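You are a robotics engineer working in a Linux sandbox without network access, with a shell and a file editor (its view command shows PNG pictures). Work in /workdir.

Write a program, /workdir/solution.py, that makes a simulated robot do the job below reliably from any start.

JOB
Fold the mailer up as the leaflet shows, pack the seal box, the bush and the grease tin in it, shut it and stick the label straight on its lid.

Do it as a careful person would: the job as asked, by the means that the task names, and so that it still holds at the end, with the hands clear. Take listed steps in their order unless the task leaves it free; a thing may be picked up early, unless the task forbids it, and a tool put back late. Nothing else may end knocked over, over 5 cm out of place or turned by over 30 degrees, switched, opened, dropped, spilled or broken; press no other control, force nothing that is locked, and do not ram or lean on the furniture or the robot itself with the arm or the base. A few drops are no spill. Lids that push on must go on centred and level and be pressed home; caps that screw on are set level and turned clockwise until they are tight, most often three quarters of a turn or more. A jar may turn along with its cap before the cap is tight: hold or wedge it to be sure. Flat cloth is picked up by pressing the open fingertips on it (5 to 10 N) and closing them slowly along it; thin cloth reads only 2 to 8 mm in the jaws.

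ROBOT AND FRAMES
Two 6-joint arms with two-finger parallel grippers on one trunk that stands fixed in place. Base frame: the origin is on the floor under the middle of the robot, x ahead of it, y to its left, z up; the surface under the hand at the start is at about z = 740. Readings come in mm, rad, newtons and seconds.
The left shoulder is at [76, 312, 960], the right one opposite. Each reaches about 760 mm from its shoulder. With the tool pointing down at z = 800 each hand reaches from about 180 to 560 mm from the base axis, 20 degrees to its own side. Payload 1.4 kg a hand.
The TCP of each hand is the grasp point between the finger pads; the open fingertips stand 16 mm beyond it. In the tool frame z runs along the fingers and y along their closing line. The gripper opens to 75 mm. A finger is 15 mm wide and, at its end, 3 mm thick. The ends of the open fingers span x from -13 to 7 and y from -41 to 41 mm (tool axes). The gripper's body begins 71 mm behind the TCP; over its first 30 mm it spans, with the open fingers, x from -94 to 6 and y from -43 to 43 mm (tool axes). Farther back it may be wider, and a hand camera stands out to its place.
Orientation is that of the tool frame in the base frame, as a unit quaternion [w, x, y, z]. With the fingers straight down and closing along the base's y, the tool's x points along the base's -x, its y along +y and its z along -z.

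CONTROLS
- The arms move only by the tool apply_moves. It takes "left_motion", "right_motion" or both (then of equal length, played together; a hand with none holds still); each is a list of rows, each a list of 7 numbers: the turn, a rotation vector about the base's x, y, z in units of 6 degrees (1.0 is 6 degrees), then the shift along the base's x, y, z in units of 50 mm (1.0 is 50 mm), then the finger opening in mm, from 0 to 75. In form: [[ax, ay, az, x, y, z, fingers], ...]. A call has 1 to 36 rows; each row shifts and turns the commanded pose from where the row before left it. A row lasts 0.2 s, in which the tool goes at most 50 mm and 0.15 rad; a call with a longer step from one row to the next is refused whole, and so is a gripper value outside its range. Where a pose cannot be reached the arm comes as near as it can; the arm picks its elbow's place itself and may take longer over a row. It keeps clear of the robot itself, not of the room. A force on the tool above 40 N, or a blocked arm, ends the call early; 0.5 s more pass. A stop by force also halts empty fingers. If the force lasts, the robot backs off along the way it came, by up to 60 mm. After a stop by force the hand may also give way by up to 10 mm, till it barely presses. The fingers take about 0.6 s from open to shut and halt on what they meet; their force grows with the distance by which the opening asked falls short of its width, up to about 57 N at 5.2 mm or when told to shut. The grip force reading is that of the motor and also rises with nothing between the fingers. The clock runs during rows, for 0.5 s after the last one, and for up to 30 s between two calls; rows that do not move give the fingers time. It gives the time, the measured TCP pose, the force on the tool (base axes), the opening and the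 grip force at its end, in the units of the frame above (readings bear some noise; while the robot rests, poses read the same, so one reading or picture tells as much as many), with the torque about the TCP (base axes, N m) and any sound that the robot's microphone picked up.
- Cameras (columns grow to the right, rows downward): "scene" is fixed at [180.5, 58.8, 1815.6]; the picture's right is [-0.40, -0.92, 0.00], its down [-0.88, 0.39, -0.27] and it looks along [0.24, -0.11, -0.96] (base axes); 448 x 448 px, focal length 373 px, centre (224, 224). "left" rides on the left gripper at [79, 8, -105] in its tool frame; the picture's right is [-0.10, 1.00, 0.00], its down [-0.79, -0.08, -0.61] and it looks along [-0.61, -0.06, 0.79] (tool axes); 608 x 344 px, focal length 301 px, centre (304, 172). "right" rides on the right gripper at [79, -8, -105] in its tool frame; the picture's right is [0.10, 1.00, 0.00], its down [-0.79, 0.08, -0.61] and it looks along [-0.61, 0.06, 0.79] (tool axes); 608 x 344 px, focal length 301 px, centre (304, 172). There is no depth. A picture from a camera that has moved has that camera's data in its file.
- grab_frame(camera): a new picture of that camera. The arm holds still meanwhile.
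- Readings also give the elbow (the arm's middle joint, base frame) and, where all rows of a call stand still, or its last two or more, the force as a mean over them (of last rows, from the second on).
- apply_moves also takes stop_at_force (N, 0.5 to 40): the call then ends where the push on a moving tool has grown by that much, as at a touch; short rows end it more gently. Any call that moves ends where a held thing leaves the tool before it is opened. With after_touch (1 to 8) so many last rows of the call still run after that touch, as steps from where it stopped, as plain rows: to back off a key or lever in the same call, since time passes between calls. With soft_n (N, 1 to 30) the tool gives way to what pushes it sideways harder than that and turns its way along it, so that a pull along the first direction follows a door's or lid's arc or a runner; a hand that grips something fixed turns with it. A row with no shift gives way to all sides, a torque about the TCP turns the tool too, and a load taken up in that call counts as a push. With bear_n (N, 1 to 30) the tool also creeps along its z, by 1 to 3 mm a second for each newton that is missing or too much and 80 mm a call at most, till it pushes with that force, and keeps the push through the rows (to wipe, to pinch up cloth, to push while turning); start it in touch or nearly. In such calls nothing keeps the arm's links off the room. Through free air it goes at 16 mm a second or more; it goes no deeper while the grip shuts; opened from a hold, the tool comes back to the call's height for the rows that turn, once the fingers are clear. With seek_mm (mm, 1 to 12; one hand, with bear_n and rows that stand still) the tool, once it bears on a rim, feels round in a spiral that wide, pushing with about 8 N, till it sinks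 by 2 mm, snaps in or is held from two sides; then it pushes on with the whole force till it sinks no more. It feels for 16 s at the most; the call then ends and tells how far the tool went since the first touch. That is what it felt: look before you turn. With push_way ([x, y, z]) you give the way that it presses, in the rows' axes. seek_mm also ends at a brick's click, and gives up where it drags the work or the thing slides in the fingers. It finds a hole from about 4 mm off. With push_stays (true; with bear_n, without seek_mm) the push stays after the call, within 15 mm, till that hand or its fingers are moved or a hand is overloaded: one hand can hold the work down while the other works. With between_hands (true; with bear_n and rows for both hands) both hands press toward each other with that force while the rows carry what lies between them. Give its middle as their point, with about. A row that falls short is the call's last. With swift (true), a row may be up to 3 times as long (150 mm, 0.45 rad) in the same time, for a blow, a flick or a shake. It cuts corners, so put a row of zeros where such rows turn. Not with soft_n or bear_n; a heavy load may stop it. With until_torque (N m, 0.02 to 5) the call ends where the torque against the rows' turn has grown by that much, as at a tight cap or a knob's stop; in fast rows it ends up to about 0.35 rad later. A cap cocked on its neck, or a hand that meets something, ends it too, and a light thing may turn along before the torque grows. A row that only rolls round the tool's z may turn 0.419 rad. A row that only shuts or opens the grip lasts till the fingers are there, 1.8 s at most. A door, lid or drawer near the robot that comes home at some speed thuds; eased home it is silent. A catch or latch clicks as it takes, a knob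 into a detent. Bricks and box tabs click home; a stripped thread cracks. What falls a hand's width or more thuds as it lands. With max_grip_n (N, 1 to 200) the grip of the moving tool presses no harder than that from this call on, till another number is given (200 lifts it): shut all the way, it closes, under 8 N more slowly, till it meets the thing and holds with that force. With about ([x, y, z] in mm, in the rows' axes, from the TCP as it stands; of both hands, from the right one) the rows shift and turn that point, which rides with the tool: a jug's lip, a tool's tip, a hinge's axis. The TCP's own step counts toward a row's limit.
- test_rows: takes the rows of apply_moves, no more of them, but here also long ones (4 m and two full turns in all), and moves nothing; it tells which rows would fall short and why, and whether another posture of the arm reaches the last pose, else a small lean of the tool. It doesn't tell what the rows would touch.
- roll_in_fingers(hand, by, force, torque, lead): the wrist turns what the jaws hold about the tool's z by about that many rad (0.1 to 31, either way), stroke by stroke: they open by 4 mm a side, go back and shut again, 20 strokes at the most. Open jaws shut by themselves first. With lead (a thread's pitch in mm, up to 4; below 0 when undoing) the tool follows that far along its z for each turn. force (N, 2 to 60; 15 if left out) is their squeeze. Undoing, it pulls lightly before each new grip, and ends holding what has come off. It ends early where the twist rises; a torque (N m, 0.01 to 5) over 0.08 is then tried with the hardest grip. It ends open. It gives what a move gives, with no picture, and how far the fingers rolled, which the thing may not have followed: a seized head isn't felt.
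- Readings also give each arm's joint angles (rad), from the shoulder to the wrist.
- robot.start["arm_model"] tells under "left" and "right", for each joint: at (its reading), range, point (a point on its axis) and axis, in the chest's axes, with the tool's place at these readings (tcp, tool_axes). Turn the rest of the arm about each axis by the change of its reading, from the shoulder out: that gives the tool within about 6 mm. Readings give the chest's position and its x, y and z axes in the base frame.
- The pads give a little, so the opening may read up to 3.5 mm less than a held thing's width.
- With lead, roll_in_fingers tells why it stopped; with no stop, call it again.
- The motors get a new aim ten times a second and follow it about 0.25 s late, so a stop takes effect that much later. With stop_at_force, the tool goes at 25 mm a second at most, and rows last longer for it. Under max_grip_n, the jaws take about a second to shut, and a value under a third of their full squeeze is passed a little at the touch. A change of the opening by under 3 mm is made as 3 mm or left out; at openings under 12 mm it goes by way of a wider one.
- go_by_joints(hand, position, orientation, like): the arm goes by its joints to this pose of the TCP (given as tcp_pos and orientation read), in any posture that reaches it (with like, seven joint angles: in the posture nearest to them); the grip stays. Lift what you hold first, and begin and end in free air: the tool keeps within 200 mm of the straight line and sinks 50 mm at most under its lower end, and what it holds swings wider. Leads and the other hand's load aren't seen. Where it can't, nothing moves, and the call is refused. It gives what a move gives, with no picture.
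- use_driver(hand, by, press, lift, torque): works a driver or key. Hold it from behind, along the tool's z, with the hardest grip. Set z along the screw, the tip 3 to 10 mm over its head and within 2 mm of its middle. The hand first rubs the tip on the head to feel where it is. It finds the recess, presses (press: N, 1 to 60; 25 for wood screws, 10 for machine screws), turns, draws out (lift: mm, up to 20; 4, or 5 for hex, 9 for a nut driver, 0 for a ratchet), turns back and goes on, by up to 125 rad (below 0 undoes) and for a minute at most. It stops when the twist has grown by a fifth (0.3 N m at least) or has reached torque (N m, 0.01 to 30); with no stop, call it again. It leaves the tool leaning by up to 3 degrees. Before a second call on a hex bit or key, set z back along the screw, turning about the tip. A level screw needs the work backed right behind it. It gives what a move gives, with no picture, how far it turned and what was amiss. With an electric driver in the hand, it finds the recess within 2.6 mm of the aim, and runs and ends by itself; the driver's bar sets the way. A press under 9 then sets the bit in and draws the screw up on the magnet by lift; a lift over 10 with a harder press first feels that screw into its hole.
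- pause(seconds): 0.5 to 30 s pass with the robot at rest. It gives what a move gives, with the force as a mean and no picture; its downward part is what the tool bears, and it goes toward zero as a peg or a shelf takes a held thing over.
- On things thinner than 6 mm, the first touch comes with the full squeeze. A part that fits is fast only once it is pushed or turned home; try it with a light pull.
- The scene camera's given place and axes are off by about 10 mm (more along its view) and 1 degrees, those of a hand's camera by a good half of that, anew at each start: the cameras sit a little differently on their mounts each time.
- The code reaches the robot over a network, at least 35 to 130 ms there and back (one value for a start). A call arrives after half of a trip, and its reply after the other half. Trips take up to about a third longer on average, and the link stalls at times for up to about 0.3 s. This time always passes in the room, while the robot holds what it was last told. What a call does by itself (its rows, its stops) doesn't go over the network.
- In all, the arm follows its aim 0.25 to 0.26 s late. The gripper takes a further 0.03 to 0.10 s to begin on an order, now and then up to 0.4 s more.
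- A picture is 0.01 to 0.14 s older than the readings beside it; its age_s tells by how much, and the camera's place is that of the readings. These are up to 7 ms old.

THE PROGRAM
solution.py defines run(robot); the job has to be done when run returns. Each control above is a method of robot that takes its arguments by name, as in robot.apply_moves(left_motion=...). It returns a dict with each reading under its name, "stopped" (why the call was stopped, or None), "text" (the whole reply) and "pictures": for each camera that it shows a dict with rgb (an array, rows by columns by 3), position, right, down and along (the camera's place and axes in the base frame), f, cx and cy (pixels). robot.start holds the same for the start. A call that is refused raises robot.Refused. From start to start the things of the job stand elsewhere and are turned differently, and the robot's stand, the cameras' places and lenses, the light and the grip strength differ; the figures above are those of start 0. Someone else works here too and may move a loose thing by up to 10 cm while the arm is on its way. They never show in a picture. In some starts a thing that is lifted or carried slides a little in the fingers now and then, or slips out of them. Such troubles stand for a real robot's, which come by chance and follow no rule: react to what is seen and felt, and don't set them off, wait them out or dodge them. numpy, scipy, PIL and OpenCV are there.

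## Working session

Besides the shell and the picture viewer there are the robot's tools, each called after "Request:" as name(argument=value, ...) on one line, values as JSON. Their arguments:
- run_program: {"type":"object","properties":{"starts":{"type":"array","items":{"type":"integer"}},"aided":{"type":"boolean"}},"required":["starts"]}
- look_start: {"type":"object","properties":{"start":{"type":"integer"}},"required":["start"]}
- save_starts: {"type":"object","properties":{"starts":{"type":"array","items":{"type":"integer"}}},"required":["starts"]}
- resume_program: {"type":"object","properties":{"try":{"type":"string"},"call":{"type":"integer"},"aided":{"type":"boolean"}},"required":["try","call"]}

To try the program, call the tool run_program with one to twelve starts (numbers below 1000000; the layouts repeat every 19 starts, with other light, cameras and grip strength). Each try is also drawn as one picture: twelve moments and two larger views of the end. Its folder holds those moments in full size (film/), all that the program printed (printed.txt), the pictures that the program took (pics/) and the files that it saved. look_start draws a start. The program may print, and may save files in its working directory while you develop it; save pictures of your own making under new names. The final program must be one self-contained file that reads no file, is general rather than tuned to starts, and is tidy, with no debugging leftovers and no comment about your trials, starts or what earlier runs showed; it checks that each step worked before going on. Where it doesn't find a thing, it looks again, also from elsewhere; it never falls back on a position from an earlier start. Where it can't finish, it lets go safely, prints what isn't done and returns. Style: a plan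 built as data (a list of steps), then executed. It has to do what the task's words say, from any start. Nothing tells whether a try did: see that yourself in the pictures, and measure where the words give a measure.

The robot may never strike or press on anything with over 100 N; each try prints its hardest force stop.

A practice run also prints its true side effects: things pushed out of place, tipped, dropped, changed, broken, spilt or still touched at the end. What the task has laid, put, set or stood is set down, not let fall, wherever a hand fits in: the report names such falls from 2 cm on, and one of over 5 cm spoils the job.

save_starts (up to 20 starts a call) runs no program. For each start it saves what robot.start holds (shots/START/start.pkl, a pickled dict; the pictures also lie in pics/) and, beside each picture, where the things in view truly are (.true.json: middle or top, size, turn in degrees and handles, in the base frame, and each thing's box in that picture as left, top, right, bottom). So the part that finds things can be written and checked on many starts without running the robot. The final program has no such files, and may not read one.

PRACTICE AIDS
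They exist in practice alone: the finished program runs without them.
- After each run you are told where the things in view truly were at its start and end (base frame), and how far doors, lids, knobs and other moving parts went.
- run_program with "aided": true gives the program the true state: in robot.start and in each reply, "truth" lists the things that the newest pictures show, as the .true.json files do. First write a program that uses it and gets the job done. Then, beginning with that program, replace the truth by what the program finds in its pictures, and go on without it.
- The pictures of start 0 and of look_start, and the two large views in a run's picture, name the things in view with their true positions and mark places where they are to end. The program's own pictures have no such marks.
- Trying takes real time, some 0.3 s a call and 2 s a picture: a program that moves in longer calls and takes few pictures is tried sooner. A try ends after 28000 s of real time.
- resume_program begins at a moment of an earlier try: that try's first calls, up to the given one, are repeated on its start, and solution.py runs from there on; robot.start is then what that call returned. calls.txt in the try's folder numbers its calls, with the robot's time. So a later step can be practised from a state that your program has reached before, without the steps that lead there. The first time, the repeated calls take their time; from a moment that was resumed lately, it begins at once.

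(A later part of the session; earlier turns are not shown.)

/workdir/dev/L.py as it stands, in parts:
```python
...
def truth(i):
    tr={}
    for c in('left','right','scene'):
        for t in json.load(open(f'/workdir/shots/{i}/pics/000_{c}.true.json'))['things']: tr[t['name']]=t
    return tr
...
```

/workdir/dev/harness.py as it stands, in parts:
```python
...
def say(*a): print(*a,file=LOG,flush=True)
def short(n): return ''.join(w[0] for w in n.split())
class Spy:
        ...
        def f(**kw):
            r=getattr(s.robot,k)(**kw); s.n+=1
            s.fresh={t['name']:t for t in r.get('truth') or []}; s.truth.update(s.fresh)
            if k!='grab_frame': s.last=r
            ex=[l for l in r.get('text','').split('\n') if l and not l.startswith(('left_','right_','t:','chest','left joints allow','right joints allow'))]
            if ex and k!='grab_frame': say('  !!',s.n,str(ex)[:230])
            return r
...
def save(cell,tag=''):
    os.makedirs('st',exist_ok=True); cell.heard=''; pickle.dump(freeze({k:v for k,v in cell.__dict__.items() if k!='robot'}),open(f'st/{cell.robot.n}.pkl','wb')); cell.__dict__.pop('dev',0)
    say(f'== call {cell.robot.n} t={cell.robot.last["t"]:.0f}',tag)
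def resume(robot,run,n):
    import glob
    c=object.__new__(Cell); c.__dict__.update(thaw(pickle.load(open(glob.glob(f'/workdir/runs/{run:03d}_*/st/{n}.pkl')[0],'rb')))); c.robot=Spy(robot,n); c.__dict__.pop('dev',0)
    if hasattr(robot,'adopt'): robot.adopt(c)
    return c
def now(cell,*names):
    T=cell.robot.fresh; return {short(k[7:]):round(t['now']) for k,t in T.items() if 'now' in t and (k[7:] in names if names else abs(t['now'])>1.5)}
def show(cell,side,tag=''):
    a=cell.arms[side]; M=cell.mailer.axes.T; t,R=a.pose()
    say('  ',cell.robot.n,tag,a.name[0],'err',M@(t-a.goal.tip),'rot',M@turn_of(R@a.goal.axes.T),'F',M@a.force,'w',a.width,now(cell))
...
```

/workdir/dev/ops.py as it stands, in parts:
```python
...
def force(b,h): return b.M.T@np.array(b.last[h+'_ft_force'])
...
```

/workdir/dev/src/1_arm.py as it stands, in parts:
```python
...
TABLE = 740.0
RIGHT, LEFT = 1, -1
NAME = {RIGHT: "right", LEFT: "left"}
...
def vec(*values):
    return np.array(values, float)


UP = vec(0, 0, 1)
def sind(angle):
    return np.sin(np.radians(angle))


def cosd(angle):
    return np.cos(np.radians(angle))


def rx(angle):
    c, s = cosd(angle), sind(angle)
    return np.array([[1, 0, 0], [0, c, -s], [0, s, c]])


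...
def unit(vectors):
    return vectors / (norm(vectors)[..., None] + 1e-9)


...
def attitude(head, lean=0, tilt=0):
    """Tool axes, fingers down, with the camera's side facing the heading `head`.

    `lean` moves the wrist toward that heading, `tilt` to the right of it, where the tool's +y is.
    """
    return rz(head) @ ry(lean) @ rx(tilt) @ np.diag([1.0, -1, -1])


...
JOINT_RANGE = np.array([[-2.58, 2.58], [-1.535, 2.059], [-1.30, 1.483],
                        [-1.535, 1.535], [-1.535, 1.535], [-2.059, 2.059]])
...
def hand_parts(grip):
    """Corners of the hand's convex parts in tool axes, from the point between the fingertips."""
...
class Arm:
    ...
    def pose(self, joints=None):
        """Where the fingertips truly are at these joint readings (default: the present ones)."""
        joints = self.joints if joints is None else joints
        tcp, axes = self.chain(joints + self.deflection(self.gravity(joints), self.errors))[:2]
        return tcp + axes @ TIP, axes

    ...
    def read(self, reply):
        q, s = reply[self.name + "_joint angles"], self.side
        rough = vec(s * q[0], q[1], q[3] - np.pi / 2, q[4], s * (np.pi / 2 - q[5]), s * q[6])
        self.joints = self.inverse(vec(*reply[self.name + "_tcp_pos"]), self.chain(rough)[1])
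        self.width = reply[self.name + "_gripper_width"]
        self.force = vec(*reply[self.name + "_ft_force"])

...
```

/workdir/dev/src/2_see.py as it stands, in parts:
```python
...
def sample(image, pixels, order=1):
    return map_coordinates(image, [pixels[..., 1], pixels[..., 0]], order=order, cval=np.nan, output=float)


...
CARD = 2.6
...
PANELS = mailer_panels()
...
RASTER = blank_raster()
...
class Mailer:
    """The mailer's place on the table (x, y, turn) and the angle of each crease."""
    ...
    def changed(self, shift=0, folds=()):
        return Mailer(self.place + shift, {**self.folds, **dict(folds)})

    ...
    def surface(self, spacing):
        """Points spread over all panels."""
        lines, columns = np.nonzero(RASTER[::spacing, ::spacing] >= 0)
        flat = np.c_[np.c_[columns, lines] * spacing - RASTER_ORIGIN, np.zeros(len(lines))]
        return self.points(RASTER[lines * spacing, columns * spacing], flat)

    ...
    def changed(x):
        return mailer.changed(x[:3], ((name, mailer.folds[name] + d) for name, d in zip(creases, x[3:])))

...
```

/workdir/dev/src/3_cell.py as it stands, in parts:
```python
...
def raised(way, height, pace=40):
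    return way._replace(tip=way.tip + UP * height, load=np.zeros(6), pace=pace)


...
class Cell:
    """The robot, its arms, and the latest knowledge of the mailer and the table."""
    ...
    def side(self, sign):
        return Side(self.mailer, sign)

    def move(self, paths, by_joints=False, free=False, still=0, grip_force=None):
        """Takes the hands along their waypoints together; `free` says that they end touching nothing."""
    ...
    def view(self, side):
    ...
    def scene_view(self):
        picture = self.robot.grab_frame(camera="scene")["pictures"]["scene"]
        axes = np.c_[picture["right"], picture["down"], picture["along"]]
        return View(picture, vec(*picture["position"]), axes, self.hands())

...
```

```bash
cd /workdir; cat dev/src/3_cell.py; cat dev/harness.py; cat dev/mk.sh dev/last.sh dev/x1.py dev/L.py dev/fake.py dev/dry.py
```

```text
# ---------------------------------------------------------------- the robot and what it knows

class Side:
    """Turns poses given for the mailer's right side into waypoints for its right or left side."""

    def __init__(self, mailer, sign):
        self.origin, self.sign = mailer.origin, sign
        self.turn = mailer.axes * (sign, 1, 1)

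    def way(self, point, axes, grip, finger=0, force=(0, 0, 0), pace=40):
        """Puts the end of a pad (finger +1 or -1, by the tool's y) or the middle (0) at `point`, pushing there."""
        offset = self.turn @ axes[:, 1] * finger * grip / 2
        force = self.turn @ vec(*force)
        return Way(self.origin + self.turn @ vec(*point) - offset, self.turn @ axes * (1, self.sign, 1),
                   grip, np.r_[force, np.cross(offset / 1000, force)], pace)


def raised(way, height, pace=40):
    return way._replace(tip=way.tip + UP * height, load=np.zeros(6), pace=pace)


def hand_points(way):
    return np.concatenate(hand_parts(way.grip)) @ way.axes.T + way.tip


class Cell:
    """The robot, its arms, and the latest knowledge of the mailer and the table."""

    def __init__(self, robot):
        self.robot = robot
        self.arms = {side: Arm(side, robot.start) for side in NAME}
        self.mailer = Mailer((340, 0, -90))
        self.table = None
        self.things = {}
        self.heard = ""

    def side(self, sign):
        return Side(self.mailer, sign)

    def move(self, paths, by_joints=False, free=False, still=0, grip_force=None):
        """Takes the hands along their waypoints together; `free` says that they end touching nothing."""
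        samples = {side: self.arms[side].sample(ways, by_joints) for side, ways in paths.items()}
        count = max(map(len, samples.values())) + still
        for side, path in samples.items():
            if min(joint_margin(joints) for joints, _, _ in path) < 0:
                raise Trouble(f"the {NAME[side]} hand cannot reach there")
            path += path[-1:] * (count - len(path))
        options = {"max_grip_n": grip_force} if grip_force else {}
        for first in range(0, count, 36):
            self.send({NAME[side] + "_motion": [self.arms[side].row(*row) for row in path[first:first + 36]]
                       for side, path in samples.items()}, options)
        for side, ways in paths.items():
            self.arms[side].goal = ways[-1]
            if free:
                self.arms[side].trim()

    def send(self, motions, options):
        try:
            reply = self.robot.apply_moves(**motions, **options)
            fault = reply["stopped"] or ("out of reach" in reply["text"] and "an arm fell short")
        except self.robot.Refused as refusal:
            reply, fault = self.robot.pause(seconds=0.5), str(refusal)
        self.heard += reply["text"]
        for arm in self.arms.values():
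            arm.read(reply)
            if fault and arm.name + "_motion" in motions:
                arm.restart()
        if fault:
            raise Trouble(fault)

    def hands(self):
        return [part @ axes.T + tip for arm in self.arms.values()
                for tip, axes in [arm.pose()] for part in hand_parts(arm.width)]

    def view(self, side):
        arm = self.arms[side]
        picture = self.robot.grab_frame(camera=arm.name)["pictures"][arm.name]
        view = View(picture, *arm.camera(arm.joints, arm.gravity(arm.joints), arm.errors), [])
        tip, axes = arm.pose()
        mount = tip - axes @ TIP + axes @ arm.mount(arm.errors)[0]
        view = View(picture, view.place, view.axes, [part for part in self.hands() if norm(part.mean(0) - mount) > 40])
        view.side, view.joints, view.torques = side, arm.joints, arm.gravity(arm.joints)
        return view

    def scene_view(self):
        picture = self.robot.grab_frame(camera="scene")["pictures"]["scene"]
        axes = np.c_[picture["right"], picture["down"], picture["along"]]
        return View(picture, vec(*picture["position"]), axes, self.hands())

    def park(self, *sides):
        self.move({side: [Way(vec(290, -380 * side, 930), attitude(180), 0)] for side in sides}, True, True)


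# ---------------------------------------------------------------- calibration

def calibration_poses(arm, mailer, count):
    """Poses, as unlike each other as can be, from which the hand's camera sees the blank."""
    random, poses = np.random.default_rng(0), []
    for _ in range(4000):
        axes = attitude(random.uniform(30, 330), random.uniform(-30, 25), random.uniform(-35, 35))
        sight = axes @ vec(-0.4, 0, 0.92)
        target = mailer.origin + mailer.axes @ vec(random.uniform(-50, 50), random.uniform(0, 80), 0)
        way = Way(target - sight * random.uniform(240, 380) + axes @ (TIP - arm.camera_place), axes, 75)
        points = hand_points(way)
        if (sight[2] < -0.75 and points[:, 2].min() > TABLE + 105 and 215 < points[:, 0].min()
                and points[:, 0].max() < 560 and joint_margin(arm.joints_for(way.tip, axes)) > 0.15):
            poses.append(way)
        if len(poses) == 120:
            break
    postures = np.array([arm.joints_for(way.tip, way.axes) for way in poses]) * (1, 1, 1, 1.5, 1.5, 0.7)
    picks = [np.argmin(norm(postures - postures.mean(0)))]
    while len(picks) < count:
        picks.append(np.argmax(norm(postures[:, None] - postures[picks]).min(1)))
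    return [poses[k] for k in picks[:1] + sorted(picks[1:], key=lambda k: postures[k, 5])]


def fit_errors(cell, sights, fingers):
    """Fits both arms' errors and the blank's place to the camera poses and fingertips seen so far."""
    arms, start = list(cell.arms.values()), cell.mailer

    def misfit(x):
        mailer, parts = start.changed(x[36:]), [x[36:] / (50, 50, 20)]
        for arm, errors in zip(arms, x[:36].reshape(2, 18)):
            parts.append((errors - ERROR_MEAN) / ERROR_SPREAD)
            for view, place, axes, weight in (sight for sight in sights if sight[0].side == arm.side):
                camera = arm.camera(view.joints, view.torques, errors)
                parts.append(weight @ np.r_[mailer.axes.T @ (camera[0] - mailer.origin) - place,
                                            turn_of(mailer.axes.T @ camera[1] @ axes.T) * 3.5])
            if arm.side in fingers:
                points, found, across = fingers[arm.side]
                parts.append(((sights[0][0].project(points, *arm.mount(errors)) - found) * across).sum(1))
        return np.concatenate(parts)

    x = least_squares(misfit, np.r_[arms[0].errors, arms[1].errors, 0, 0, 0], loss="soft_l1", f_scale=2,
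                      x_scale=np.r_[ERROR_SPREAD, ERROR_SPREAD, 3, 3, 1], max_nfev=8).x
    cell.mailer = start.changed(x[36:])
    for arm, errors in zip(arms, x[:36].reshape(2, 18)):
        arm.errors = errors
        arm.goal = Way(*arm.pose(arm.aim), arm.goal.grip)
    return np.sqrt(np.mean(misfit(x) ** 2))


def calibrate(cell):
    """Learns each arm's errors from pictures of the flat blank and of the fingertips."""
    cell.park(RIGHT, LEFT)
    views = [cell.scene_view()] + survey(cell)
    cell.mailer = search_place(Mailer((340, 0, -90)), views, [view.blueness() for view in views], (180, 260, 54))
    sights, fingers = [], {}
    for side, arm in cell.arms.items():
        own = []
        for way in calibration_poses(arm, cell.mailer, 8):
            cell.move({side: [way]}, True, True, still=1)
            view = cell.view(side)
            own.append(view)
            weight = locate_camera(cell.mailer, view)
            if weight is not None:
                back = cell.mailer.axes.T
                sights.append((view, back @ (view.place - cell.mailer.origin), back @ view.axes,
                               weight @ np.kron(np.eye(2), back.T)))
                fit_errors(cell, sights, fingers)
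        if sum(view.side == side for view, *_ in sights) < 5:
            raise Trouble(f"the {arm.name} camera does not see the blank's outline")
        fingers[side] = locate_fingers(arm, own)
        misfit = fit_errors(cell, sights, fingers)
        cell.park(side)
        views += own
    if misfit > 2.5:
        raise Trouble("the pictures of the blank do not agree")
    cell.dev = views, sights, fingers, misfit


def survey(cell):
    """Pictures of the table to either side, near and far."""
    views = []
    for x, y, z, lean in ((250, 330, 900, -18), (390, 300, 940, 0)):
        cell.move({side: [Way(vec(x, -y * side, z), attitude(180, lean), 0)] for side in NAME}, True, True, still=1)
        views += [cell.view(side) for side in NAME]
    cell.park(RIGHT, LEFT)
    return views


# ---- dev harness
import os,sys,pickle,time
np.set_printoptions(precision=1,suppress=True,linewidth=200)
LOG=open('log.txt','a') if os.path.exists('.link') else sys.stdout
def say(*a): print(*a,file=LOG,flush=True)
def short(n): return ''.join(w[0] for w in n.split())
class Spy:
    def __init__(s,robot,n=0): s.robot=robot; s.n=n; s.start=robot.start; s.Refused=robot.Refused; s.truth={}; s.last=robot.start
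    def __getattr__(s,k):
        def f(**kw):
            r=getattr(s.robot,k)(**kw); s.n+=1
            s.fresh={t['name']:t for t in r.get('truth') or []}; s.truth.update(s.fresh)
            if k!='grab_frame': s.last=r
            ex=[l for l in r.get('text','').split('\n') if l and not l.startswith(('left_','right_','t:','chest','left joints allow','right joints allow'))]
            if ex and k!='grab_frame': say('  !!',s.n,str(ex)[:230])
            return r
        return f
_view,_scene=Cell.view,Cell.scene_view
def keep(cell,v,tag):
    if os.path.exists('.link'):
        os.makedirs('v',exist_ok=True); n=cell.robot.n
        pickle.dump(dict(v=v.__dict__,m=(cell.mailer.place,cell.mailer.folds),truth=cell.robot.fresh),open(f'v/{n:03d}.pkl','wb')); cv2.imwrite(f'v/{n:03d}_{tag}.png',v.rgb[...,::-1])
    return v
Cell.view=lambda c,s:keep(c,_view(c,s),NAME[s]); Cell.scene_view=lambda c:keep(c,_scene(c),'scene')
def freeze(o):
    if isinstance(o,Way): return ('Way',tuple(o))
    if type(o).__name__ in('Arm','Mailer','Table','View','Thing'): return ('obj',type(o).__name__,freeze(o.__dict__))
    if isinstance(o,dict): return {k:freeze(v) for k,v in o.items()}
    if isinstance(o,(list,tuple)): return ('seq',[freeze(v) for v in o])
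    return o
def thaw(o):
    if isinstance(o,tuple):
        if o[0]=='Way': return Way(*o[1])
        if o[0]=='seq': return [thaw(v) for v in o[1]]
        x=object.__new__(globals()[o[1]]); x.__dict__.update(thaw(o[2])); return x
    return {k:thaw(v) for k,v in o.items()} if isinstance(o,dict) else o
def save(cell,tag=''):
    os.makedirs('st',exist_ok=True); cell.heard=''; pickle.dump(freeze({k:v for k,v in cell.__dict__.items() if k!='robot'}),open(f'st/{cell.robot.n}.pkl','wb')); cell.__dict__.pop('dev',0)
    say(f'== call {cell.robot.n} t={cell.robot.last["t"]:.0f}',tag)
def resume(robot,run,n):
    import glob
    c=object.__new__(Cell); c.__dict__.update(thaw(pickle.load(open(glob.glob(f'/workdir/runs/{run:03d}_*/st/{n}.pkl')[0],'rb')))); c.robot=Spy(robot,n); c.__dict__.pop('dev',0)
    if hasattr(robot,'adopt'): robot.adopt(c)
    return c
def now(cell,*names):
    T=cell.robot.fresh; return {short(k[7:]):round(t['now']) for k,t in T.items() if 'now' in t and (k[7:] in names if names else abs(t['now'])>1.5)}
def show(cell,side,tag=''):
    a=cell.arms[side]; M=cell.mailer.axes.T; t,R=a.pose()
    say('  ',cell.robot.n,tag,a.name[0],'err',M@(t-a.goal.tip),'rot',M@turn_of(R@a.goal.axes.T),'F',M@a.force,'w',a.width,now(cell))
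def compare(cell):
    m=cell.robot.truth.get('mailer')
    if m: say('   pose',cell.mailer.place,'-truth',cell.mailer.place-(*m['centre'][:2],m['yaw']),{short(k):(round(a),round(cell.robot.truth.get('mailer '+k,{}).get('now',-99))) for k,a in cell.mailer.folds.items() if abs(a)>2 or abs(cell.robot.truth.get('mailer '+k,{}).get('now',0))>2})
#!/bin/bash
cd /workdir; cat dev/src/*.py ${1:+dev/harness.py} "$@" > solution.py; python3 -m py_compile solution.py
#!/bin/bash
cd /workdir; R=$(ls -d runs/* | tail -1); echo $R $(date +%T); cat $R/log.txt | cut -c1-190 | sed -e 's/  */ /g' | tail -n ${N:-200}; ls $R/v/*.png >/dev/null 2>&1 && python3 dev/sheet.py -c ${1:-4} -s ${2:-0.6} -r $(ls $R/v/*.png | tail -n ${3:-16})
def run(robot):
    c=Cell(Spy(robot)); t=time.process_time(); calibrate(c); compare(c); say('misfit',c.dev[3],len(c.dev[1]),[len(f[0]) for f in c.dev[2].values()],time.process_time()-t)
    for a in c.arms.values(): say(a.errors.round(2).tolist())
    save(c)
import glob,pickle,json,time,sys
for f in sorted(glob.glob('/workdir/dev/src/*.py')): exec(compile(open(f).read(),f,'exec'))
np.set_printoptions(precision=1,suppress=True,linewidth=200)
def start(i): return pickle.load(open(f'/workdir/shots/{i}/start.pkl','rb'))
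def truth(i):
    tr={}
    for c in('left','right','scene'):
        for t in json.load(open(f'/workdir/shots/{i}/pics/000_{c}.true.json'))['things']: tr[t['name']]=t
    return tr
def sheet(T,cols,out='/workdir/tmp/a.png',scale=1):
    T=[cv2.resize(t,None,fx=scale,fy=scale,interpolation=cv2.INTER_AREA if scale<1 else cv2.INTER_CUBIC) for t in T]
    h=max(t.shape[0] for t in T); w=max(t.shape[1] for t in T); S=np.zeros((h*-(-len(T)//cols),w*min(cols,len(T)),3),'u1')
    for k,t in enumerate(T): S[h*(k//cols):,w*(k%cols):][:t.shape[0],:t.shape[1]]=t
    cv2.imwrite(out,S[...,::-1])
"""dry run of solution.py against an ideal robot: reach, row limits, clearances"""
import sys,json
exec(compile(open('/workdir/solution.py').read(),'solution.py','exec'))
from scipy.spatial.transform import Rotation as Rot
class Refused(Exception): pass
class Fake:
    Refused=Refused
    def __init__(s,i):
        s.start=pickle.load(open(f'/workdir/shots/{i}/start.pkl','rb')); s.tr={}
        for c in('left','right','scene'):
            for t in json.load(open(f'/workdir/shots/{i}/pics/000_{c}.true.json'))['things']: s.tr[t['name']]=t
        s.k={g:Arm(g,s.start) for g in NAME}; s.p={g:a.sent for g,a in s.k.items()}; s.w={g:75 for g in NAME}; s.t=0
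    def adopt(s,c): s.p={g:a.sent for g,a in c.arms.items()}
    def rep(s):
        r=dict(s.start); r['text']=''; r['truth']=[]; r['stopped']=None; r['t']=s.t
        for g,(p,R) in s.p.items():
            a=s.k[g].inverse(p,R); h=NAME[g]; r[h+'_tcp_pos']=p; r[h+'_joint angles']=[g*a[0],a[1],0,a[2]+np.pi/2,a[3],np.pi/2-g*a[4],g*a[5]]; r[h+'_gripper_width']=s.w[g]
        return r
    def apply_moves(s,**k):
        for g,h in NAME.items():
            for r in k.get(h+'_motion',[]):
                r=np.array(r); assert norm(r[3:6])<=1 and norm(r[:3])*6<=8.59 and 0<=r[6]<=75,r
                s.p[g]=(s.p[g][0]+r[3:6]*50,rotation(r[:3]*6)@s.p[g][1]); s.w[g]=r[6]
        s.t+=.5+.2*max(len(v) for n,v in k.items() if 'motion' in n); return s.rep()
    def pause(s,**k): return s.rep()
    def grab_frame(s,camera): return dict(pictures=s.start['pictures'],truth=[])
os.makedirs('/tmp/fake',exist_ok=True); os.chdir('/tmp/fake')
if os.path.exists('/workdir/dev/dry.py'): exec(open('/workdir/dev/dry.py').read())
for i in (eval(sys.argv[1]) if not sys.argv[1].isdigit() else [int(sys.argv[1])]):
    FAKE=Fake(i); print('--',i); run(FAKE)
print('dry ok')
def search_place(m,*a):
    t=FAKE.tr['mailer']; return Mailer((*t['centre'][:2],t['yaw']))
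def locate_camera(m,v): return np.eye(6)
def locate_fingers(a,v): return np.zeros((0,3)),np.zeros((0,2)),np.zeros((0,2))
```

```bash
cd /workdir; cat dev/ops.py; cat dev/e12.py; cat dev/e11.py | head -60; python3 -c "
exec(open('dev/L.py').read())
t=truth(5)
for k,v in t.items(): print(k,{a:b for a,b in v.items() if a!='name'})
" | cut -c1-260
```

```text
def now(b,*n): return [round(t['now'],1) for k in n for t in b.truth if t['name']=='mailer '+k]
def sync(b,off=A(3,-2,0)):
    b.snap('scene'); m=[t for t in b.truth if t['name']=='mailer'][0]
    if not hasattr(b,'off'): b.off=b.W(off)-A(*m['centre'][:2],740); b.dyaw=np.degrees(lg(b.M))[2]-m['yaw']
    b.C=A(*m['centre'][:2],740)+b.off; b.M=rz(m['yaw']+b.dyaw); b.angles()
def force(b,h): return b.M.T@np.array(b.last[h+'_ft_force'])
def pinch(b,h,edge,head,sgn,lean,N,G,tilts,name,gap=3,rstep=.14):
    R=tool(b,head,lean,3*sgn); out=R[:,1]*sgn; c=b.W(*edge,1.3)+out*(gap-37.5); c[2]=b.W(0,0,2)[2]
    b.move(**{h:[(c+A(0,0,60),R,75,np.zeros(3)),(c+A(0,0,15),)]},quiet=True,kw=dict(max_grip_n=G))
    b.move(**{h:[(c,),(None,None,None,wrench(A(0,0,-N),-out*12))]},step=5,still=1,quiet=True)
    b.move(**{h:[(None,None,0)]}); b.snap(h)
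    w=b.last[h+'_gripper_width']; t,R=b.tip(h); f=b.H[h].goal[0]-R[:,1]*sgn*w/2; f[2]=c[2]+1
    for s in tilts:
        R=tool(b,head,lean,-s*sgn); o=R[:,1]*sgn*w/2
        b.move(**{h:[(f+o,R,0,wrench(A(0,0,-N),-o))]},rstep=rstep,quiet=True); w=b.last[h+'_gripper_width']
        say(s,now(b,*name),w,force(b,h),b.M.T@np.array(b.last[h+'_torque'])*100)
    t=b.H[h].goal[0]; b.snap(h)
    b.move(**{h:[(None,None,None,np.zeros(3)),(t+A(0,0,12),tool(b,head,lean,-s*sgn*.8),75),(t+A(0,0,70),tool(b,head,lean))]},step=15,quiet=True)
def hold(b,h,uv,R,N=12,g=60):
    b.move(**{h:[(b.W(*uv,60),R,g,np.zeros(3)),(b.W(*uv,12),)]},quiet=True)
    b.move(**{h:[(b.W(*uv,ZT),),(None,None,None,A(0,0,-N))]},step=6,quiet=True)
def lift(b,h,dz=60):
    b.move(**{h:[(None,None,None,np.zeros(3)),(b.H[h].goal[0]+A(0,0,dz),)]},quiet=True)
def run(robot):
    b=resume(robot,'010_start5',35)
    for H in b.H.values(): H.goal=H.true(*H.cmd)
    sync(b); h='right'
    b.move(right=[(b.W(0,0,90),tool(b,-90))],joint=True,quiet=True)
    hold(b,h,(0,0),tool(b,-90),8,75); T=A(375,-10,b.W(0,0,ZT)[2]); d=T-b.H[h].goal[0]; d/=np.linalg.norm(d)
    b.move(right=[(None,None,None,d*4.5+A(0,0,-8)),(T,rz(-90)@b.M.T@tool(b,-90)),(None,None,None,A(0,0,-8))],step=12); lift(b,h)
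    sync(b)
    pinch(b,h,(104,109.6),0,-1,0,25,10,(0,10,20,30,40),['right back ear','back wall'],gap=4)
    sync(b); h='left'; names=['left lid wing','lid','back wall']
    hold(b,'right',(45,-18),tool(b,0,30),15,60)
    def spat(th,s=28,drop=0):
        R=b.M@rx(np.interp(th,[40,105],[0,40]))@b.M.T@tool(b,-90,12,58); c,sn=np.cos(np.radians(th)),np.sin(np.radians(th)); e=A(0,c,sn); n=A(0,sn,-c)
        return b.W(A(-129,54,1.5)+e*112+n*drop)+R[:,2]*s-R[:,1]*37.5,R,75,b.M@(-n*np.interp(th,[17,30],[0,1.3]))
    b.move(left=[(spat(17,-25)[0]+A(-20,0,40),spat(17)[1],75)],joint=True,quiet=True)
    b.move(left=[spat(17,-25,12),(spat(17,25,8))],step=15,quiet=True); b.snap(h); prev=17
    for top in(30,50,70,90,105):
        b.move(left=[spat(t) for t in np.linspace(prev,top,3)],step=12,quiet=True); prev=top; say(top,now(b,*names),force(b,h),b.M.T@(b.tip(h)[0]-b.H[h].goal[0]))
        if top in(70,): b.snap(h)
    sync(b)
    b.move(left=[spat(t)[:3]+(np.zeros(3),) for t in np.linspace(105,45,8)]+[spat(45,-30)[:3]],step=15,quiet=True); sync(b); b.snap(h)
def run(robot):
    b=resume(robot,'025_start5',58); h='right'; names=['right lid wing','lid','back wall']
    def at(th):
        R=tool(b,-90,np.interp(th,[14,70],[20,0]),-42); d=b.M.T@R[:,2]
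        c,s=np.cos(np.radians(th)),np.sin(np.radians(th)); e=A(0,c,s); n=A(0,s,-c)
        p=A(80,54,1.5)+e*np.interp(th,[14,60,100],[105,105,95])+n*4+d*np.interp(th,[14,25],[20,35])
        return b.W(p),R,0,b.M@(-n*np.interp(th,[14,30],[0,1.5]))
    b.move(right=[(b.W(165,150,70),at(14)[1],0),(b.W(150,160,10),)],left=[(b.W(-60,-28,90),tool(b,180,30),44)],quiet=True,joint=False)
    hold(b,'left',(-45,-28),tool(b,180,30),15,44)
    prev=13
    for top in(14,30,50,70,90,100):
        b.move(right=[at(t) for t in np.linspace(prev,top,3)],step=12,quiet=True); prev=top; say(top,now(b,*names),force(b,h),b.M.T@(b.tip(h)[0]-b.H[h].goal[0]))
        if top in(14,70): b.snap(h)
    sync(b)
    b.move(right=[at(t)[:3]+(np.zeros(3),) for t in np.linspace(100,35,8)],step=15,quiet=True); say('back',now(b,*names))
    lift(b,'left',40); hold(b,'left',(-178,0),tool(b,180,30),15,75); prev=35
    for top in(70,100,120,140,155,165,172):
        b.move(right=[at(t) for t in np.linspace(prev,top,4)],step=12,quiet=True); prev=top; say(top,now(b,*names),force(b,h),b.M.T@(b.tip(h)[0]-b.H[h].goal[0]))
        if top in(120,172): sync(b)
    b.move(right=[at(t)[:3]+(np.zeros(3),) for t in np.linspace(172,70,12)],step=15,quiet=True); sync(b)
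mailer {'centre': [440.0, -51.0, 741.0], 'size': [181.0, 108.0, 3.0], 'yaw': -91.0, 'tilt': 0, 'foot_top_z': [740.0, 743.0], 'box': [145, 246, 223, 318]}
seal box {'centre': [476.0, 268.0, 748.0], 'size': [70.0, 46.0, 17.0], 'yaw': -32.0, 'tilt': 0, 'foot_top_z': [740.0, 757.0], 'box': [139, 189, 151, 204]}
mailer inside {'top': [444.0, -51.0, 743.0], 'size': [137.0, 81.0], 'yaw': -91.0}
bush {'centre': [608.0, 206.0, 749.0], 'size': [34.0, 34.0, 18.0], 'yaw': 171.0, 'tilt': 0, 'foot_top_z': [740.0, 758.0], 'box': [184, 187, 196, 198]}
grease tin {'centre': [608.0, 294.0, 749.0], 'size': [47.0, 47.0, 18.0], 'yaw': -75.0, 'tilt': 0, 'foot_top_z': [740.0, 758.0], 'box': [167, 168, 183, 183]}
label {'centre': [626.0, -426.0, 815.0], 'size': [70.0, 90.0, 0.0], 'yaw': -94.0, 'tilt': 0, 'foot_top_z': [814.0, 816.0], 'box': [334, 321, 396, 371]}
mailer front wall {'centre': [357.0, -50.0, 741.0], 'moves': 'turns', 'axis': [0.01, 1.0, 0.0], 'pivot': [386.0, -50.0, 741.0], 'now': 0.0, 'shut_open': [90.0, 0.0], 'box': [122, 264, 180, 329]}
mailer right front ear {'centre': [357.0, -161.0, 741.0], 'handles': [[360.0, -179.0, 741.0]], 'moves': 'turns', 'axis': [-1.0, 0.01, 0.0], 'pivot': [355.0, -137.0, 741.0], 'now': -0.0, 'shut_open': [90.0, 0.0], 'box': [157, 317, 189, 343]}
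mailer left front ear {'centre': [359.0, 61.0, 741.0], 'handles': [[363.0, 80.0, 741.0]], 'moves': 'turns', 'axis': [1.0, -0.01, 0.0], 'pivot': [357.0, 38.0, 741.0], 'now': -0.0, 'shut_open': [90.0, 0.0], 'box': [120, 252, 144, 274]}
mailer right outer wall {'centre': [439.0, -171.0, 741.0], 'moves': 'turns', 'axis': [-1.0, 0.01, 0.0], 'pivot': [439.0, -141.0, 741.0], 'now': -0.0, 'shut_open': [90.0, 0.0], 'box': [181, 296, 238, 339]}
mailer right wall top {'centre': [438.0, -204.0, 741.0], 'moves': 'turns', 'axis': [-1.0, 0.01, 0.0], 'pivot': [438.0, -200.0, 741.0], 'now': 0.0, 'shut_open': [90.0, 0.0], 'box': [196, 315, 238, 340]}
mailer left outer wall {'centre': [441.0, 70.0, 741.0], 'moves': 'turns', 'axis': [1.0, -0.01, 0.0], 'pivot': [441.0, 40.0, 741.0], 'now': -0.0, 'shut_open': [90.0, 0.0], 'box': [134, 231, 184, 264]}
mailer right inner wall {'centre': [438.0, -236.0, 741.0], 'handles': [[438.0, -257.0, 741.0]], 'moves': 'turns', 'axis': [-1.0, 0.01, 0.0], 'pivot': [438.0, -207.0, 741.0], 'now': 0.0, 'shut_open': [90.0, 0.0], 'box': [197, 318, 252, 361]}
mailer left wall top {'centre': [442.0, 103.0, 741.0], 'moves': 'turns', 'axis': [1.0, -0.01, 0.0], 'pivot': [442.0, 99.0, 741.0], 'now': 0.0, 'shut_open': [90.0, 0.0], 'box': [134, 231, 172, 247]}
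mailer back wall {'centre': [524.0, -51.0, 741.0], 'moves': 'turns', 'axis': [-0.01, -1.0, 0.0], 'pivot': [494.0, -51.0, 741.0], 'now': -0.0, 'shut_open': [90.0, 0.0], 'box': [185, 238, 244, 295]}
mailer right back ear {'centre': [521.0, -163.0, 741.0], 'handles': [[517.0, -181.0, 741.0]], 'moves': 'turns', 'axis': [-1.0, 0.01, 0.0], 'pivot': [523.0, -139.0, 741.0], 'now': 0.0, 'shut_open': [90.0, 0.0], 'box': [224, 284, 250, 310]}
```

View /workdir/start0/pics/000_scene.png

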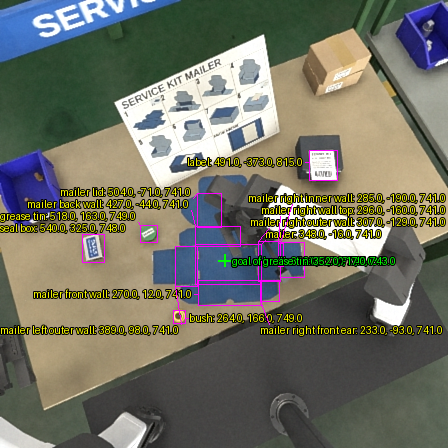

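```bash
cd /workdir; grep -l "ear" dev/e*.py; cat dev/e9.py | cut -c1-260; cat runs/029_start5/log.txt | cut -c1-200; python3 -c "
exec(open('dev/L.py').read())
for i in range(19):
    t=truth(i); f=lambda n:(tuple(int(x) for x in t[n]['centre'][:2])+((int(t[n]['yaw']),) if n in('mailer','label','seal box') else ())) if n in t else None
    print(i,*[f(n) for n in('mailer','label','seal box','bush','grease tin')])
"
```

```text
dev/e10.py
dev/e12.py
dev/e7.py
dev/e9.py
def now(b,*n): return [round(t['now'],1) for k in n for t in b.truth if t['name']=='mailer '+k]
def run(robot):
    b=resume(robot,'022_start5',89)
    R=tool(b,-90,5,0); v=-84; z0=1.5+26*np.sin(np.radians(7))
    def at(th):
        c,s=np.cos(np.radians(th)),np.sin(np.radians(th))
        return b.W(87.3+38*c-5*s,v,z0+38*s+2*c)
    t=b.L(b.H['right'].goal[0])
    b.move(right=[(b.W(t[0],t[1],75),R),(b.W(60,v,75),),(at(125),)],quiet=True); say(now(b,'front wall','right front ear'))
    prev=125
    for top in(75,55,35,15,-8):
        b.move(right=[(at(t),) for t in np.linspace(prev,top,6)],step=10,still=3,quiet=True); a=now(b,'front wall','right front ear'); F=b.M.T@np.array(b.last['right_ft_force'])
        b.move(right=[(at(t),) for t in np.linspace(top,prev,7)],step=10,quiet=True); say(top,a,F,'->',now(b,'front wall','right front ear'))
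   pose [433.8 -49.9 -90.5] -truth [-6.2  1.1  0.5] {}
misfit 1.1868583208013783 16 [28, 28] 7.259278357
[0.87, -0.22, -0.5, 0.96, -2.62, 0.48, 0.0, 0.03, 0.15, 0.62, 0.4, 0.0, -0.33, -5.66, 8.37, -0.12, 0.04, -0.53]
[-0.57, -0.21, -0.3, 1.09, 1.07, 3.58, 0.0, 0.02, 0.14, 0.45, 0.54, 0.0, -2.89, 4.88, -6.23, 0.01, -0.09, 0.42]
== call 43 t=71 
0 (348, -16, -110) (491, -373, -111) (540, 325, 172) (264, 166) (518, 163)
1 (331, 72, -81) (488, -248, -69) (490, 367, 46) (405, 312) (403, 437)
2 (431, 134, -86) (466, -234, -88) (308, 402, -155) (572, 328) (525, 404)
3 (245, 94, -115) (472, -247, -105) (281, 374, 87) (366, 400) (502, 329)
4 (431, 57, -80) (601, -332, -90) (625, 282, -85) (502, 363) (606, 395)
5 (440, -51, -91) (626, -426, -94) (476, 268, -32) (608, 206) (608, 294)
6 (253, -95, -60) (356, -367, -59) (448, 298, 79) (199, 301) (327, 217)
7 (326, 69, -79) (462, -152, -78) (505, 410, -81) (534, 494) (247, 401)
8 (282, 119, -96) (490, -146, -89) (435, 537, -89) (368, 341) (270, 404)
9 (344, -46, -99) (553, -253, -79) (583, 313, -49) (458, 408) (574, 220)
10 (411, 151, -111) (434, -323, -68) (616, 418, -124) (393, 392) (584, 314)
11 (315, -137, -127) (412, -445, -55) (242, 83, -127) (480, 334) (254, 175)
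12 (314, 5, -100) (512, -239, -125) (361, 394, -27) (467, 337) (440, 246)
13 (260, 97, -83) (384, -376, -127) (537, 340, -95) (351, 343) (421, 273)
14 (286, -100, -92) (319, -447, -61) (438, 207, 50) (397, 126) (444, 299)
15 (341, 0, -103) (420, -254, -114) (256, 249, 165) (334, 325) (504, 176)
16 (354, -152, -96) (343, -451, -109) (394, 276, -49) (493, 115) (631, 136)
17 (281, -40, -58) (431, -315, -60) (272, 205, -20) (360, 298) (419, 224)
18 (371, -14, -95) (413, -334, -122) (305, 251, 58) (252, 155) (412, 361)
```

```bash
cd /workdir; cat dev/e8.py | cut -c1-240; cat dev/e10.py | cut -c1-240; grep -n "def tool" -A3 dev/rig.py; grep -n "ZT" dev/rig.py | head -3
```

```text
def run(robot):
    b=resume(robot,'010_start5',35); rng=np.random.default_rng(1); D=[]
    for H in b.H.values(): H.goal=H.true(*H.cmd)
    home={'left':(A(380,200,860),rz(-60)@ry(-15)@DOWN),'right':(A(380,-200,860),rz(60)@ry(-15)@DOWN)}
    b.move(left=[home['left']],right=[home['right']],joint=True,quiet=True)
    a={h:ik(h,*b.H[h].cmd)[0] for h in SIDE}; a0=dict(a)
    for k in range(40):
        amp=[6,6,2,.7,.7][k%5]; n=[3,6,2,1,1][k%5]; rows={}; d={}
        for h in SIDE:
            H=b.H[h]; new=(a0[h] if amp>3 else a[h])+np.radians(rng.uniform(-amp,amp,6)); d[h]=new-a[h]; rows[h]=[]
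            for i in range(1,n*2+1):
                p,F=fk(h,a[h]+d[h]*i/n/2); rows[h].append([*map(float,np.r_[np.degrees(lg(F@H.cmd[1].T))/6,(p-H.cmd[0])/50]),0.]); H.cmd=(p,F)
            a[h]=new
        b.last=robot.apply_moves(left_motion=rows['left'],right_motion=rows['right']); m={h:b.a(h) for h in SIDE}
        b.last=robot.pause(seconds=.7)
        for h in SIDE: D.append((h,a[h],d[h],m[h],b.a(h),jac(h,b.a(h))@np.r_[b.last[h+'_ft_force'],b.last[h+'_torque']]))
    pickle.dump(D,open('D.pkl','wb'))
def run(robot):
    b=resume(robot,'010_start5',35)
    for H in b.H.values(): H.goal=H.true(*H.cmd)
    sync(b); h='right'
    b.move(right=[(b.W(0,0,90),tool(b,-90))],joint=True,quiet=True)
    hold(b,h,(0,0),tool(b,-90),8,75)
    b.move(right=[(A(390,-20,b.W(0,0,ZT)[2]),rz(-90)@b.M.T@tool(b,-90))],step=12); lift(b,h)
    sync(b)
    pinch(b,h,(104,109.6),0,-1,0,25,10,(0,5,10,15,20,25,30,35),['right back ear','back wall'],gap=4)
    sync(b); b.snap(h)
184:def tool(b,head,lean=0,side=0):
185-    """camera side faces the mailer-frame heading `head`; lean>0 moves the wrist that way; side>0 moves the tip to its left"""
186-    return b.M@rz(head)@ry(lean)@rx(side)@np.diag([1.,-1,-1])
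8:ZT=2.6
20:            for g in(1,-1): P.append([p[0]*g,p[1],ZT]);N.append([d[1]*g,-d[0],0])
```

```bash
cd /workdir; cat dev/e7.py | cut -c1-240; cat runs/022_start5/log.txt | cut -c1-150 | tail -32
```

```text
def now(b,*n): return [round(t['now'],1) for k in n for t in b.truth if t['name']=='mailer '+k]
def run(robot):
    b=resume(robot,'021_start5',69)
    R=tool(b,-90,5,-28); d=b.M.T@R[:,2]; v=-80; z0=1.5+26*np.sin(np.radians(7))
    def at(th):
        c,s=np.cos(np.radians(th)),np.sin(np.radians(th))
        p=A(87.3+49.3*c+1.5*s,v,z0+49.3*s-1.5*c)+d*8*A(1,0,1) if th<72 else A(87.3+41*c+1.5*s,v,z0+41*s-1.5*c)
        return b.W(p)-R[:,1]*3+b.M@A(0,-4,0)
    b.move(right=[(b.W(40,-125,70),),(b.W(160,-84,70),R,0),(b.W(150,-84,12),)],quiet=True); b.snap('scene')
    prev=20
    for top in(45,65,90,115,140,160,178):
        b.move(right=[(at(t),) for t in np.linspace(prev,top,6)],step=10,still=3,quiet=True); a=now(b,'front wall','right front ear'); F=b.M.T@np.array(b.last['right_ft_force'])
        if top in(90,160): b.snap('scene')
        prev=top*.57-19
        b.move(right=[(at(t),) for t in np.linspace(top,prev,7)],step=10,quiet=True); say(top,a,F,'->',now(b,'front wall','right front ear'))
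    b.last=robot.pause(seconds=25); b.done(); b.snap('scene'); b.angles()
45 [7.0, 36.6] [ 1.1  0.9 -0.5] -> [7.0, 15.2]
65 [7.0, 60.0] [1.2 0.  0.3] -> [7.1, 29.2]
90 [7.1, 82.0] [ 1.5 -0.3 -0.6] -> [7.2, 41.5]
115 [7.2, 109.2] [ 1.7 -0.3  0.2] -> [7.3, 56.4]
140 [7.2, 138.1] [1.2 0.1 0.2] -> [7.2, 72.7]
160 [7.3, 159.9] [ 1.3 -0.9  0.5] -> [7.3, 85.9]
178 [2.2, 172.0] [ 0.9 -1.1  1.9] -> [6.0, 95.5]
   truth 89 [([-1.0, 5.0, 2.0], -90.0, 0)] {'rfear': 95, 'fwall': 6}
```

```bash
cd /workdir; python3 - <<'E'
import re
p='dev/src/3_cell.py'; s=open(p).read()
s=s.replace('''    def park(self, *sides):''','''    def home(self, *sides):
        """Takes the hands to where their cameras overlook the mailer from its front corners."""
        self.move({side: [self.side(side).way((165, -105, 135), attitude(-42, 10), 75)] for side in sides or NAME},
                  free=True)

    def look(self, ranges=None, span=(12, 12, 6)):
        """Finds the mailer's place anew, and the creases named in `ranges`, each within its range."""
        self.home()
        views = [self.view(side) for side in NAME]
        self.mailer = track(self.mailer, views, ranges or {}, span)
        return self.mailer.folds

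    def park(self, *sides):''')
open(p,'w').write(s)
p='dev/src/2_see.py'; s=open(p).read()
s=s.replace('''def locate_camera(''','''def track(mailer, views, ranges, span):
    return mailer


def locate_camera(''')
open(p,'w').write(s)
p='dev/harness.py'; s=open(p).read()
s=s.replace("def resume(robot,run,n):","def resume(robot,run,n,st='*'):").replace("{run:03d}_*/st","{run:03d}_start{st}/st")
s+='''
_look=Cell.look
def sync(cell):
    if hasattr(cell.robot.robot,'adopt'): return
    cell.scene_view(); T=cell.robot.fresh; m=T['mailer']; p=vec(*m['centre'][:2],m['yaw'])
    if not hasattr(cell,'off'): cell.off=cell.mailer.place-p
    cell.mailer=Mailer(p+cell.off,{k:T.get('mailer '+k,{}).get('now',a) for k,a in cell.mailer.folds.items()})
    say('  ',cell.robot.n,'at',p,'tilt',m['tilt'],now(cell))
def truth_look(cell,ranges=None,span=None):
    cell.home()
    if hasattr(cell.robot.robot,'adopt'): cell.mailer=cell.mailer.changed(folds={k:(a+b)/2 for k,(a,b) in (ranges or {}).items()}); return cell.mailer.folds
    for s in NAME: cell.view(s)
    sync(cell); return cell.mailer.folds
def stepwise(cell,side,ways,n,tag=''):
    for k in range(0,len(ways),n): _move(cell,{side:ways[k:k+n]}); show(cell,side,tag)
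_move=Cell.move
TRACE=[0]
def traced(cell,paths,*a,**k):
    if TRACE[0] and len(paths)==1 and len(list(paths.values())[0])>8 and not hasattr(cell.robot.robot,'adopt'):
        (s,w),=paths.items(); return stepwise(cell,s,w,TRACE[0])
    _move(cell,paths,*a,**k)
    if TRACE[0]:
        for s in paths:
            if cell.arms[s].goal.load.any(): show(cell,s)
Cell.move=traced
'''
open(p,'w').write(s)
E
cat > dev/src/4_fold.py <<'E'
# ---------------------------------------------------------------- moves on the card

def landing(way, height=45):
    """Waypoints that come down on `way` from above and then exert its force."""
    return [raised(way, height), raised(way, 10), raised(way, 0, 6), way._replace(pace=6)]


def hold(cell, side, u, v, head=0, lean=30, grip=60, force=15):
    """Holds the card down on the table with two fingertips."""
    point = (u, v, CARD + 7 * abs(sind(lean)))
    cell.move({side: landing(cell.side(side).way(point, attitude(head, lean), grip, force=-UP * force), 60)})


def let_go(cell, *sides, height=60):
    cell.move({side: [raised(cell.arms[side].goal, 0), raised(cell.arms[side].goal, height)] for side in sides})


def slide(cell, side, place):
    """Slides the mailer to a new place with two fingertips on its floor."""
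    hold(cell, side, 0, -12, lean=15, grip=70, force=8)
    start, target = cell.arms[side].goal, Mailer(place, cell.mailer.folds)
    turn = target.axes @ cell.mailer.axes.T
    tip = target.origin + turn @ (start.tip - cell.mailer.origin)
    drag = np.r_[4.5 * unit(tip - start.tip), 0, 0, 0]
    end = start._replace(tip=tip, axes=turn @ start.axes, pace=12)
    cell.move({side: [start._replace(load=start.load + drag), end._replace(load=end.load + drag), end]})
    cell.mailer = target
    let_go(cell, side)


def pinch_up(cell, side, edge, head, lean, finger, tilt=35):
    """Bends up an edge that lies flat: one finger pins the card behind the crease, the other lifts the edge."""
    frame, axes = cell.side(side), attitude(head, lean, 3 * finger)
    out = axes[:, 1] * finger
    height = 2 + 7 * abs(sind(lean))
    press = frame.way(vec(*edge, height) + out * (4 - 37.5), axes, 75, force=-25 * UP)
    press = press._replace(load=np.r_[press.load[:3], np.cross(frame.turn @ -out * 0.012, press.load[:3])])
    cell.move({side: landing(press)}, still=1, grip_force=10)
    cell.move({side: [press._replace(grip=0)]})
    width = cell.arms[side].width
    pin = vec(*edge, height + 1) + out * (4 - 37.5 - width / 2)
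    for angle in np.linspace(0, tilt, 5):
        way = frame.way(pin, attitude(head, lean, -angle * finger), cell.arms[side].width, -finger, -25 * UP, 24)
        cell.move({side: [way._replace(grip=0)]})
    clear = frame.way(pin + 14 * UP, attitude(head, lean, -0.8 * tilt * finger), 75, -finger, pace=15)
    cell.move({side: [way._replace(grip=75)] * 2 + [way._replace(grip=75, load=np.zeros(6)), clear, raised(clear, 60)]})
    return width


def radial(angle):
    """The way out along the back wall at this angle, and the way in which it folds further."""
    return vec(0, cosd(angle), sind(angle)), vec(0, -sind(angle), cosd(angle))


def lift_back_wall(cell, side, peak=102):
    """Raises the back wall and lid by a finger's pad, slid under a wing like a spatula."""
    frame, start = cell.side(side), cell.mailer.folds["back wall"]

    def spatula(angle, depth=28, drop=0, push=0):
        axes = rx(np.interp(angle, (40, 105), (0, 40))) @ attitude(-90, 12, -58)
        out, on = radial(angle)
        point = vec(129, 54, 1.5) + 112 * out - drop * on + depth * axes[:, 2]
        return frame.way(point, axes, 75, -1, on * push, 12)

    hold(cell, -side, 45, -20)
    entry = spatula(start, -25, 12)
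    cell.move({side: [raised(entry, 50), entry, spatula(start, 25, 8)]})
    cell.move({side: [spatula(angle, push=min(1.3, (angle - start) / 10)) for angle in np.linspace(start, peak, 12)]})
    cell.move({side: [spatula(angle) for angle in np.linspace(peak, 40, 8)] + [spatula(40, -40, 5)]})
    cell.move({side: [raised(cell.arms[side].goal._replace(tip=cell.arms[side].goal.tip + frame.turn @ vec(30, -60, 0)), 30)]})
    let_go(cell, -side)


def crease_back_wall(cell, side, peak=170):
    """Pushes the leaning back wall and lid over forward, so that they stand upright when let go."""
    frame, start = cell.side(side), cell.mailer.folds["back wall"]
    axes = attitude(-90, 0, -45)

    def pusher(angle, back=0, push=0):
        out, on = radial(angle)
        if angle < 90:
            point = vec(129, 54, 1.5) + 112 * out + 55 * axes[:, 2] + vec(0, 7, 0)
        else:
            point = vec(90, 54, 1.5) + 73 * out - 2 * on + vec(0, 7, 0) * np.interp(angle, (150, 170), (1, 0.5))
        return frame.way(point - back * on, axes, 0, force=on * push, pace=14)

    hold(cell, -side, 178, 0, grip=75)
    entry = pusher(start, 14)
    outside = entry._replace(tip=entry.tip + frame.turn @ vec(70, 0, 0), pace=30)
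    cell.move({side: [raised(outside._replace(tip=outside.tip + frame.turn @ vec(25, -110, 0)), 80), raised(outside, 20), outside, entry]})
    cell.move({side: [pusher(angle, push=(angle - start) / 50) for angle in np.linspace(start, peak, 15)]})
    cell.move({side: [pusher(angle, push=(angle - 100) / 50) for angle in np.linspace(peak, 100, 7)] + [pusher(90, 22)]})
    end = cell.arms[side].goal
    cell.move({side: [end._replace(tip=end.tip + frame.turn @ vec(90, 0, 30), pace=40)]})
    let_go(cell, -side)


E
cat > dev/x2.py <<'E'
Cell.look=truth_look
def run(robot):
    c=resume(robot,29,43,5); sync(c); TRACE[0]=3
    c.move({s:[c.side(s).way((165,-105,135),attitude(-42,10),75)] for s in NAME},True,True)
    slide(c,RIGHT,(365,-10,-90)); c.look(); save(c,'slid')
    say('w',pinch_up(c,RIGHT,(97,109.8),0,0,-1)); c.look({'back wall':(10,20)}); save(c,'pinched')
    lift_back_wall(c,LEFT); c.look({'back wall':(40,52)}); save(c,'lifted')
    crease_back_wall(c,LEFT); c.look({'back wall':(85,95)}); save(c,'creased')
E
cat >> dev/dry.py <<'E'
from scipy.spatial import ConvexHull
def _inside(parts,P,m=0):
    d=np.full(len(P),1e9)
    for part in parts:
        E=ConvexHull(part).equations; d=np.minimum(d,(P@E[:,:3].T+E[:,3]).max(1))
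    return d
def _dense(parts): return np.concatenate([(p[:,None]+(p-p[:,None])*k).reshape(-1,3) for p in parts for k in(0,.25,.5)])
_HP={}
_mv=_move
def _move(cell,paths,by_joints=False,*a,**k):
    import inspect
    who=[f for f in inspect.stack() if f.function not in('_move','traced','<module>')][:2]; who='/'.join(f'{f.function}:{f.lineno}' for f in who)
    S={s:cell.arms[s].sample(w,by_joints) for s,w in paths.items()}; n=max(map(len,S.values())); surf=cell.mailer.surface(6); lab=RASTER[::6,::6][RASTER[::6,::6]>=0]; names=list(PANELS); out={}
    def note(k,v,lim,i):
        if v<lim and v<out.get(k,(1e9,))[0]: out[k]=(round(float(v),2 if 'joint' in k else None),f'{i+1}/{n}')
    for i in range(n):
        H={}
        for s,a_ in cell.arms.items():
            q,g,_=S[s][min(i,len(S[s])-1)] if s in S else (a_.aim,a_.goal.grip,0); t,R=a_.pose(q); H[s]=[p@R.T+t for p in hand_parts(g)]
            if s not in S: continue
            h=NAME[s][0]; m=np.minimum(q-JOINT_RANGE[:,0],JOINT_RANGE[:,1]-q); note(f'{h} joint{m.argmin()}',m.min(),.06,i); P=_dense(H[s])
            note(h+' table',P[:,2].min()-TABLE,-1.5,i); note(h+' slab',np.maximum(P[:,0]-150,np.maximum(P[:,2]-893,840-P[:,2])).min(),12,i)
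            for tag,parts,lim in(('finger',H[s][:4],-1),('body',H[s][4:],6)):
                d=_inside(parts,surf); note(f'{h} {tag} {short(names[lab[d.argmin()]])}',d.min(),lim,i)
        note('hands',min(_inside(H[1],_dense(H[-1])).min(),_inside(H[-1],_dense(H[1])).min()),15,i)
    if out: print('  ',who,out)
    _mv(cell,paths,by_joints,*a,**k)
E
dev/mk.sh dev/x2.py; python3 dev/fake.py 5 2>&1 | cut -c1-220 | grep -v "err \["
```

```text
-- 5
   let_go:782/slide:795 {'hands': (-1, '5/5')}
== call 48 t=12 slid
   pinch_up:813/run:947 {'r table': (-18, '11/17'), 'r finger row': (-2, '11/17'), 'r finger f': (-1, '12/17')}
w 0.0
== call 57 t=27 pinched
   lift_back_wall:835/run:948 {'l finger llw': (-3, '2/23')}
== call 64 t=51 lifted
   crease_back_wall:858/run:949 {'l finger llw': (-7, '3/20')}
== call 71 t=73 creased
dry ok
```

```bash
cd /workdir; python3 - <<'E'
p='dev/src/4_fold.py'; s=open(p).read()
s=s.replace('''    hold(cell, side, 0, -12, lean=15, grip=70, force=8)''','''    cell.park(-side)
    hold(cell, side, 0, -12, lean=15, grip=70, force=8)''')
open(p,'w').write(s)
p='dev/src/3_cell.py'; s=open(p).read()
s=s.replace('''for side in sides or NAME},
                  free=True)''','''for side in sides or NAME},
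                  True, True)''')
open(p,'w').write(s)
E
sed -i 's/    c.move({s:\[c.side(s).way((165.*/    c.home()/' dev/x2.py; dev/mk.sh dev/x2.py; python3 dev/fake.py 5 2>&1 | cut -c1-220 | grep -v "err \[" | grep -v ==
```

```text
-- 5
   pinch_up:814/run:948 {'r table': (-18, '11/17'), 'r finger row': (-2, '11/17'), 'r finger f': (-1, '12/17')}
w 0.0
   lift_back_wall:836/run:949 {'l finger llw': (-3, '2/23')}
   crease_back_wall:859/run:950 {'l finger llw': (-7, '3/20')}
dry ok
```

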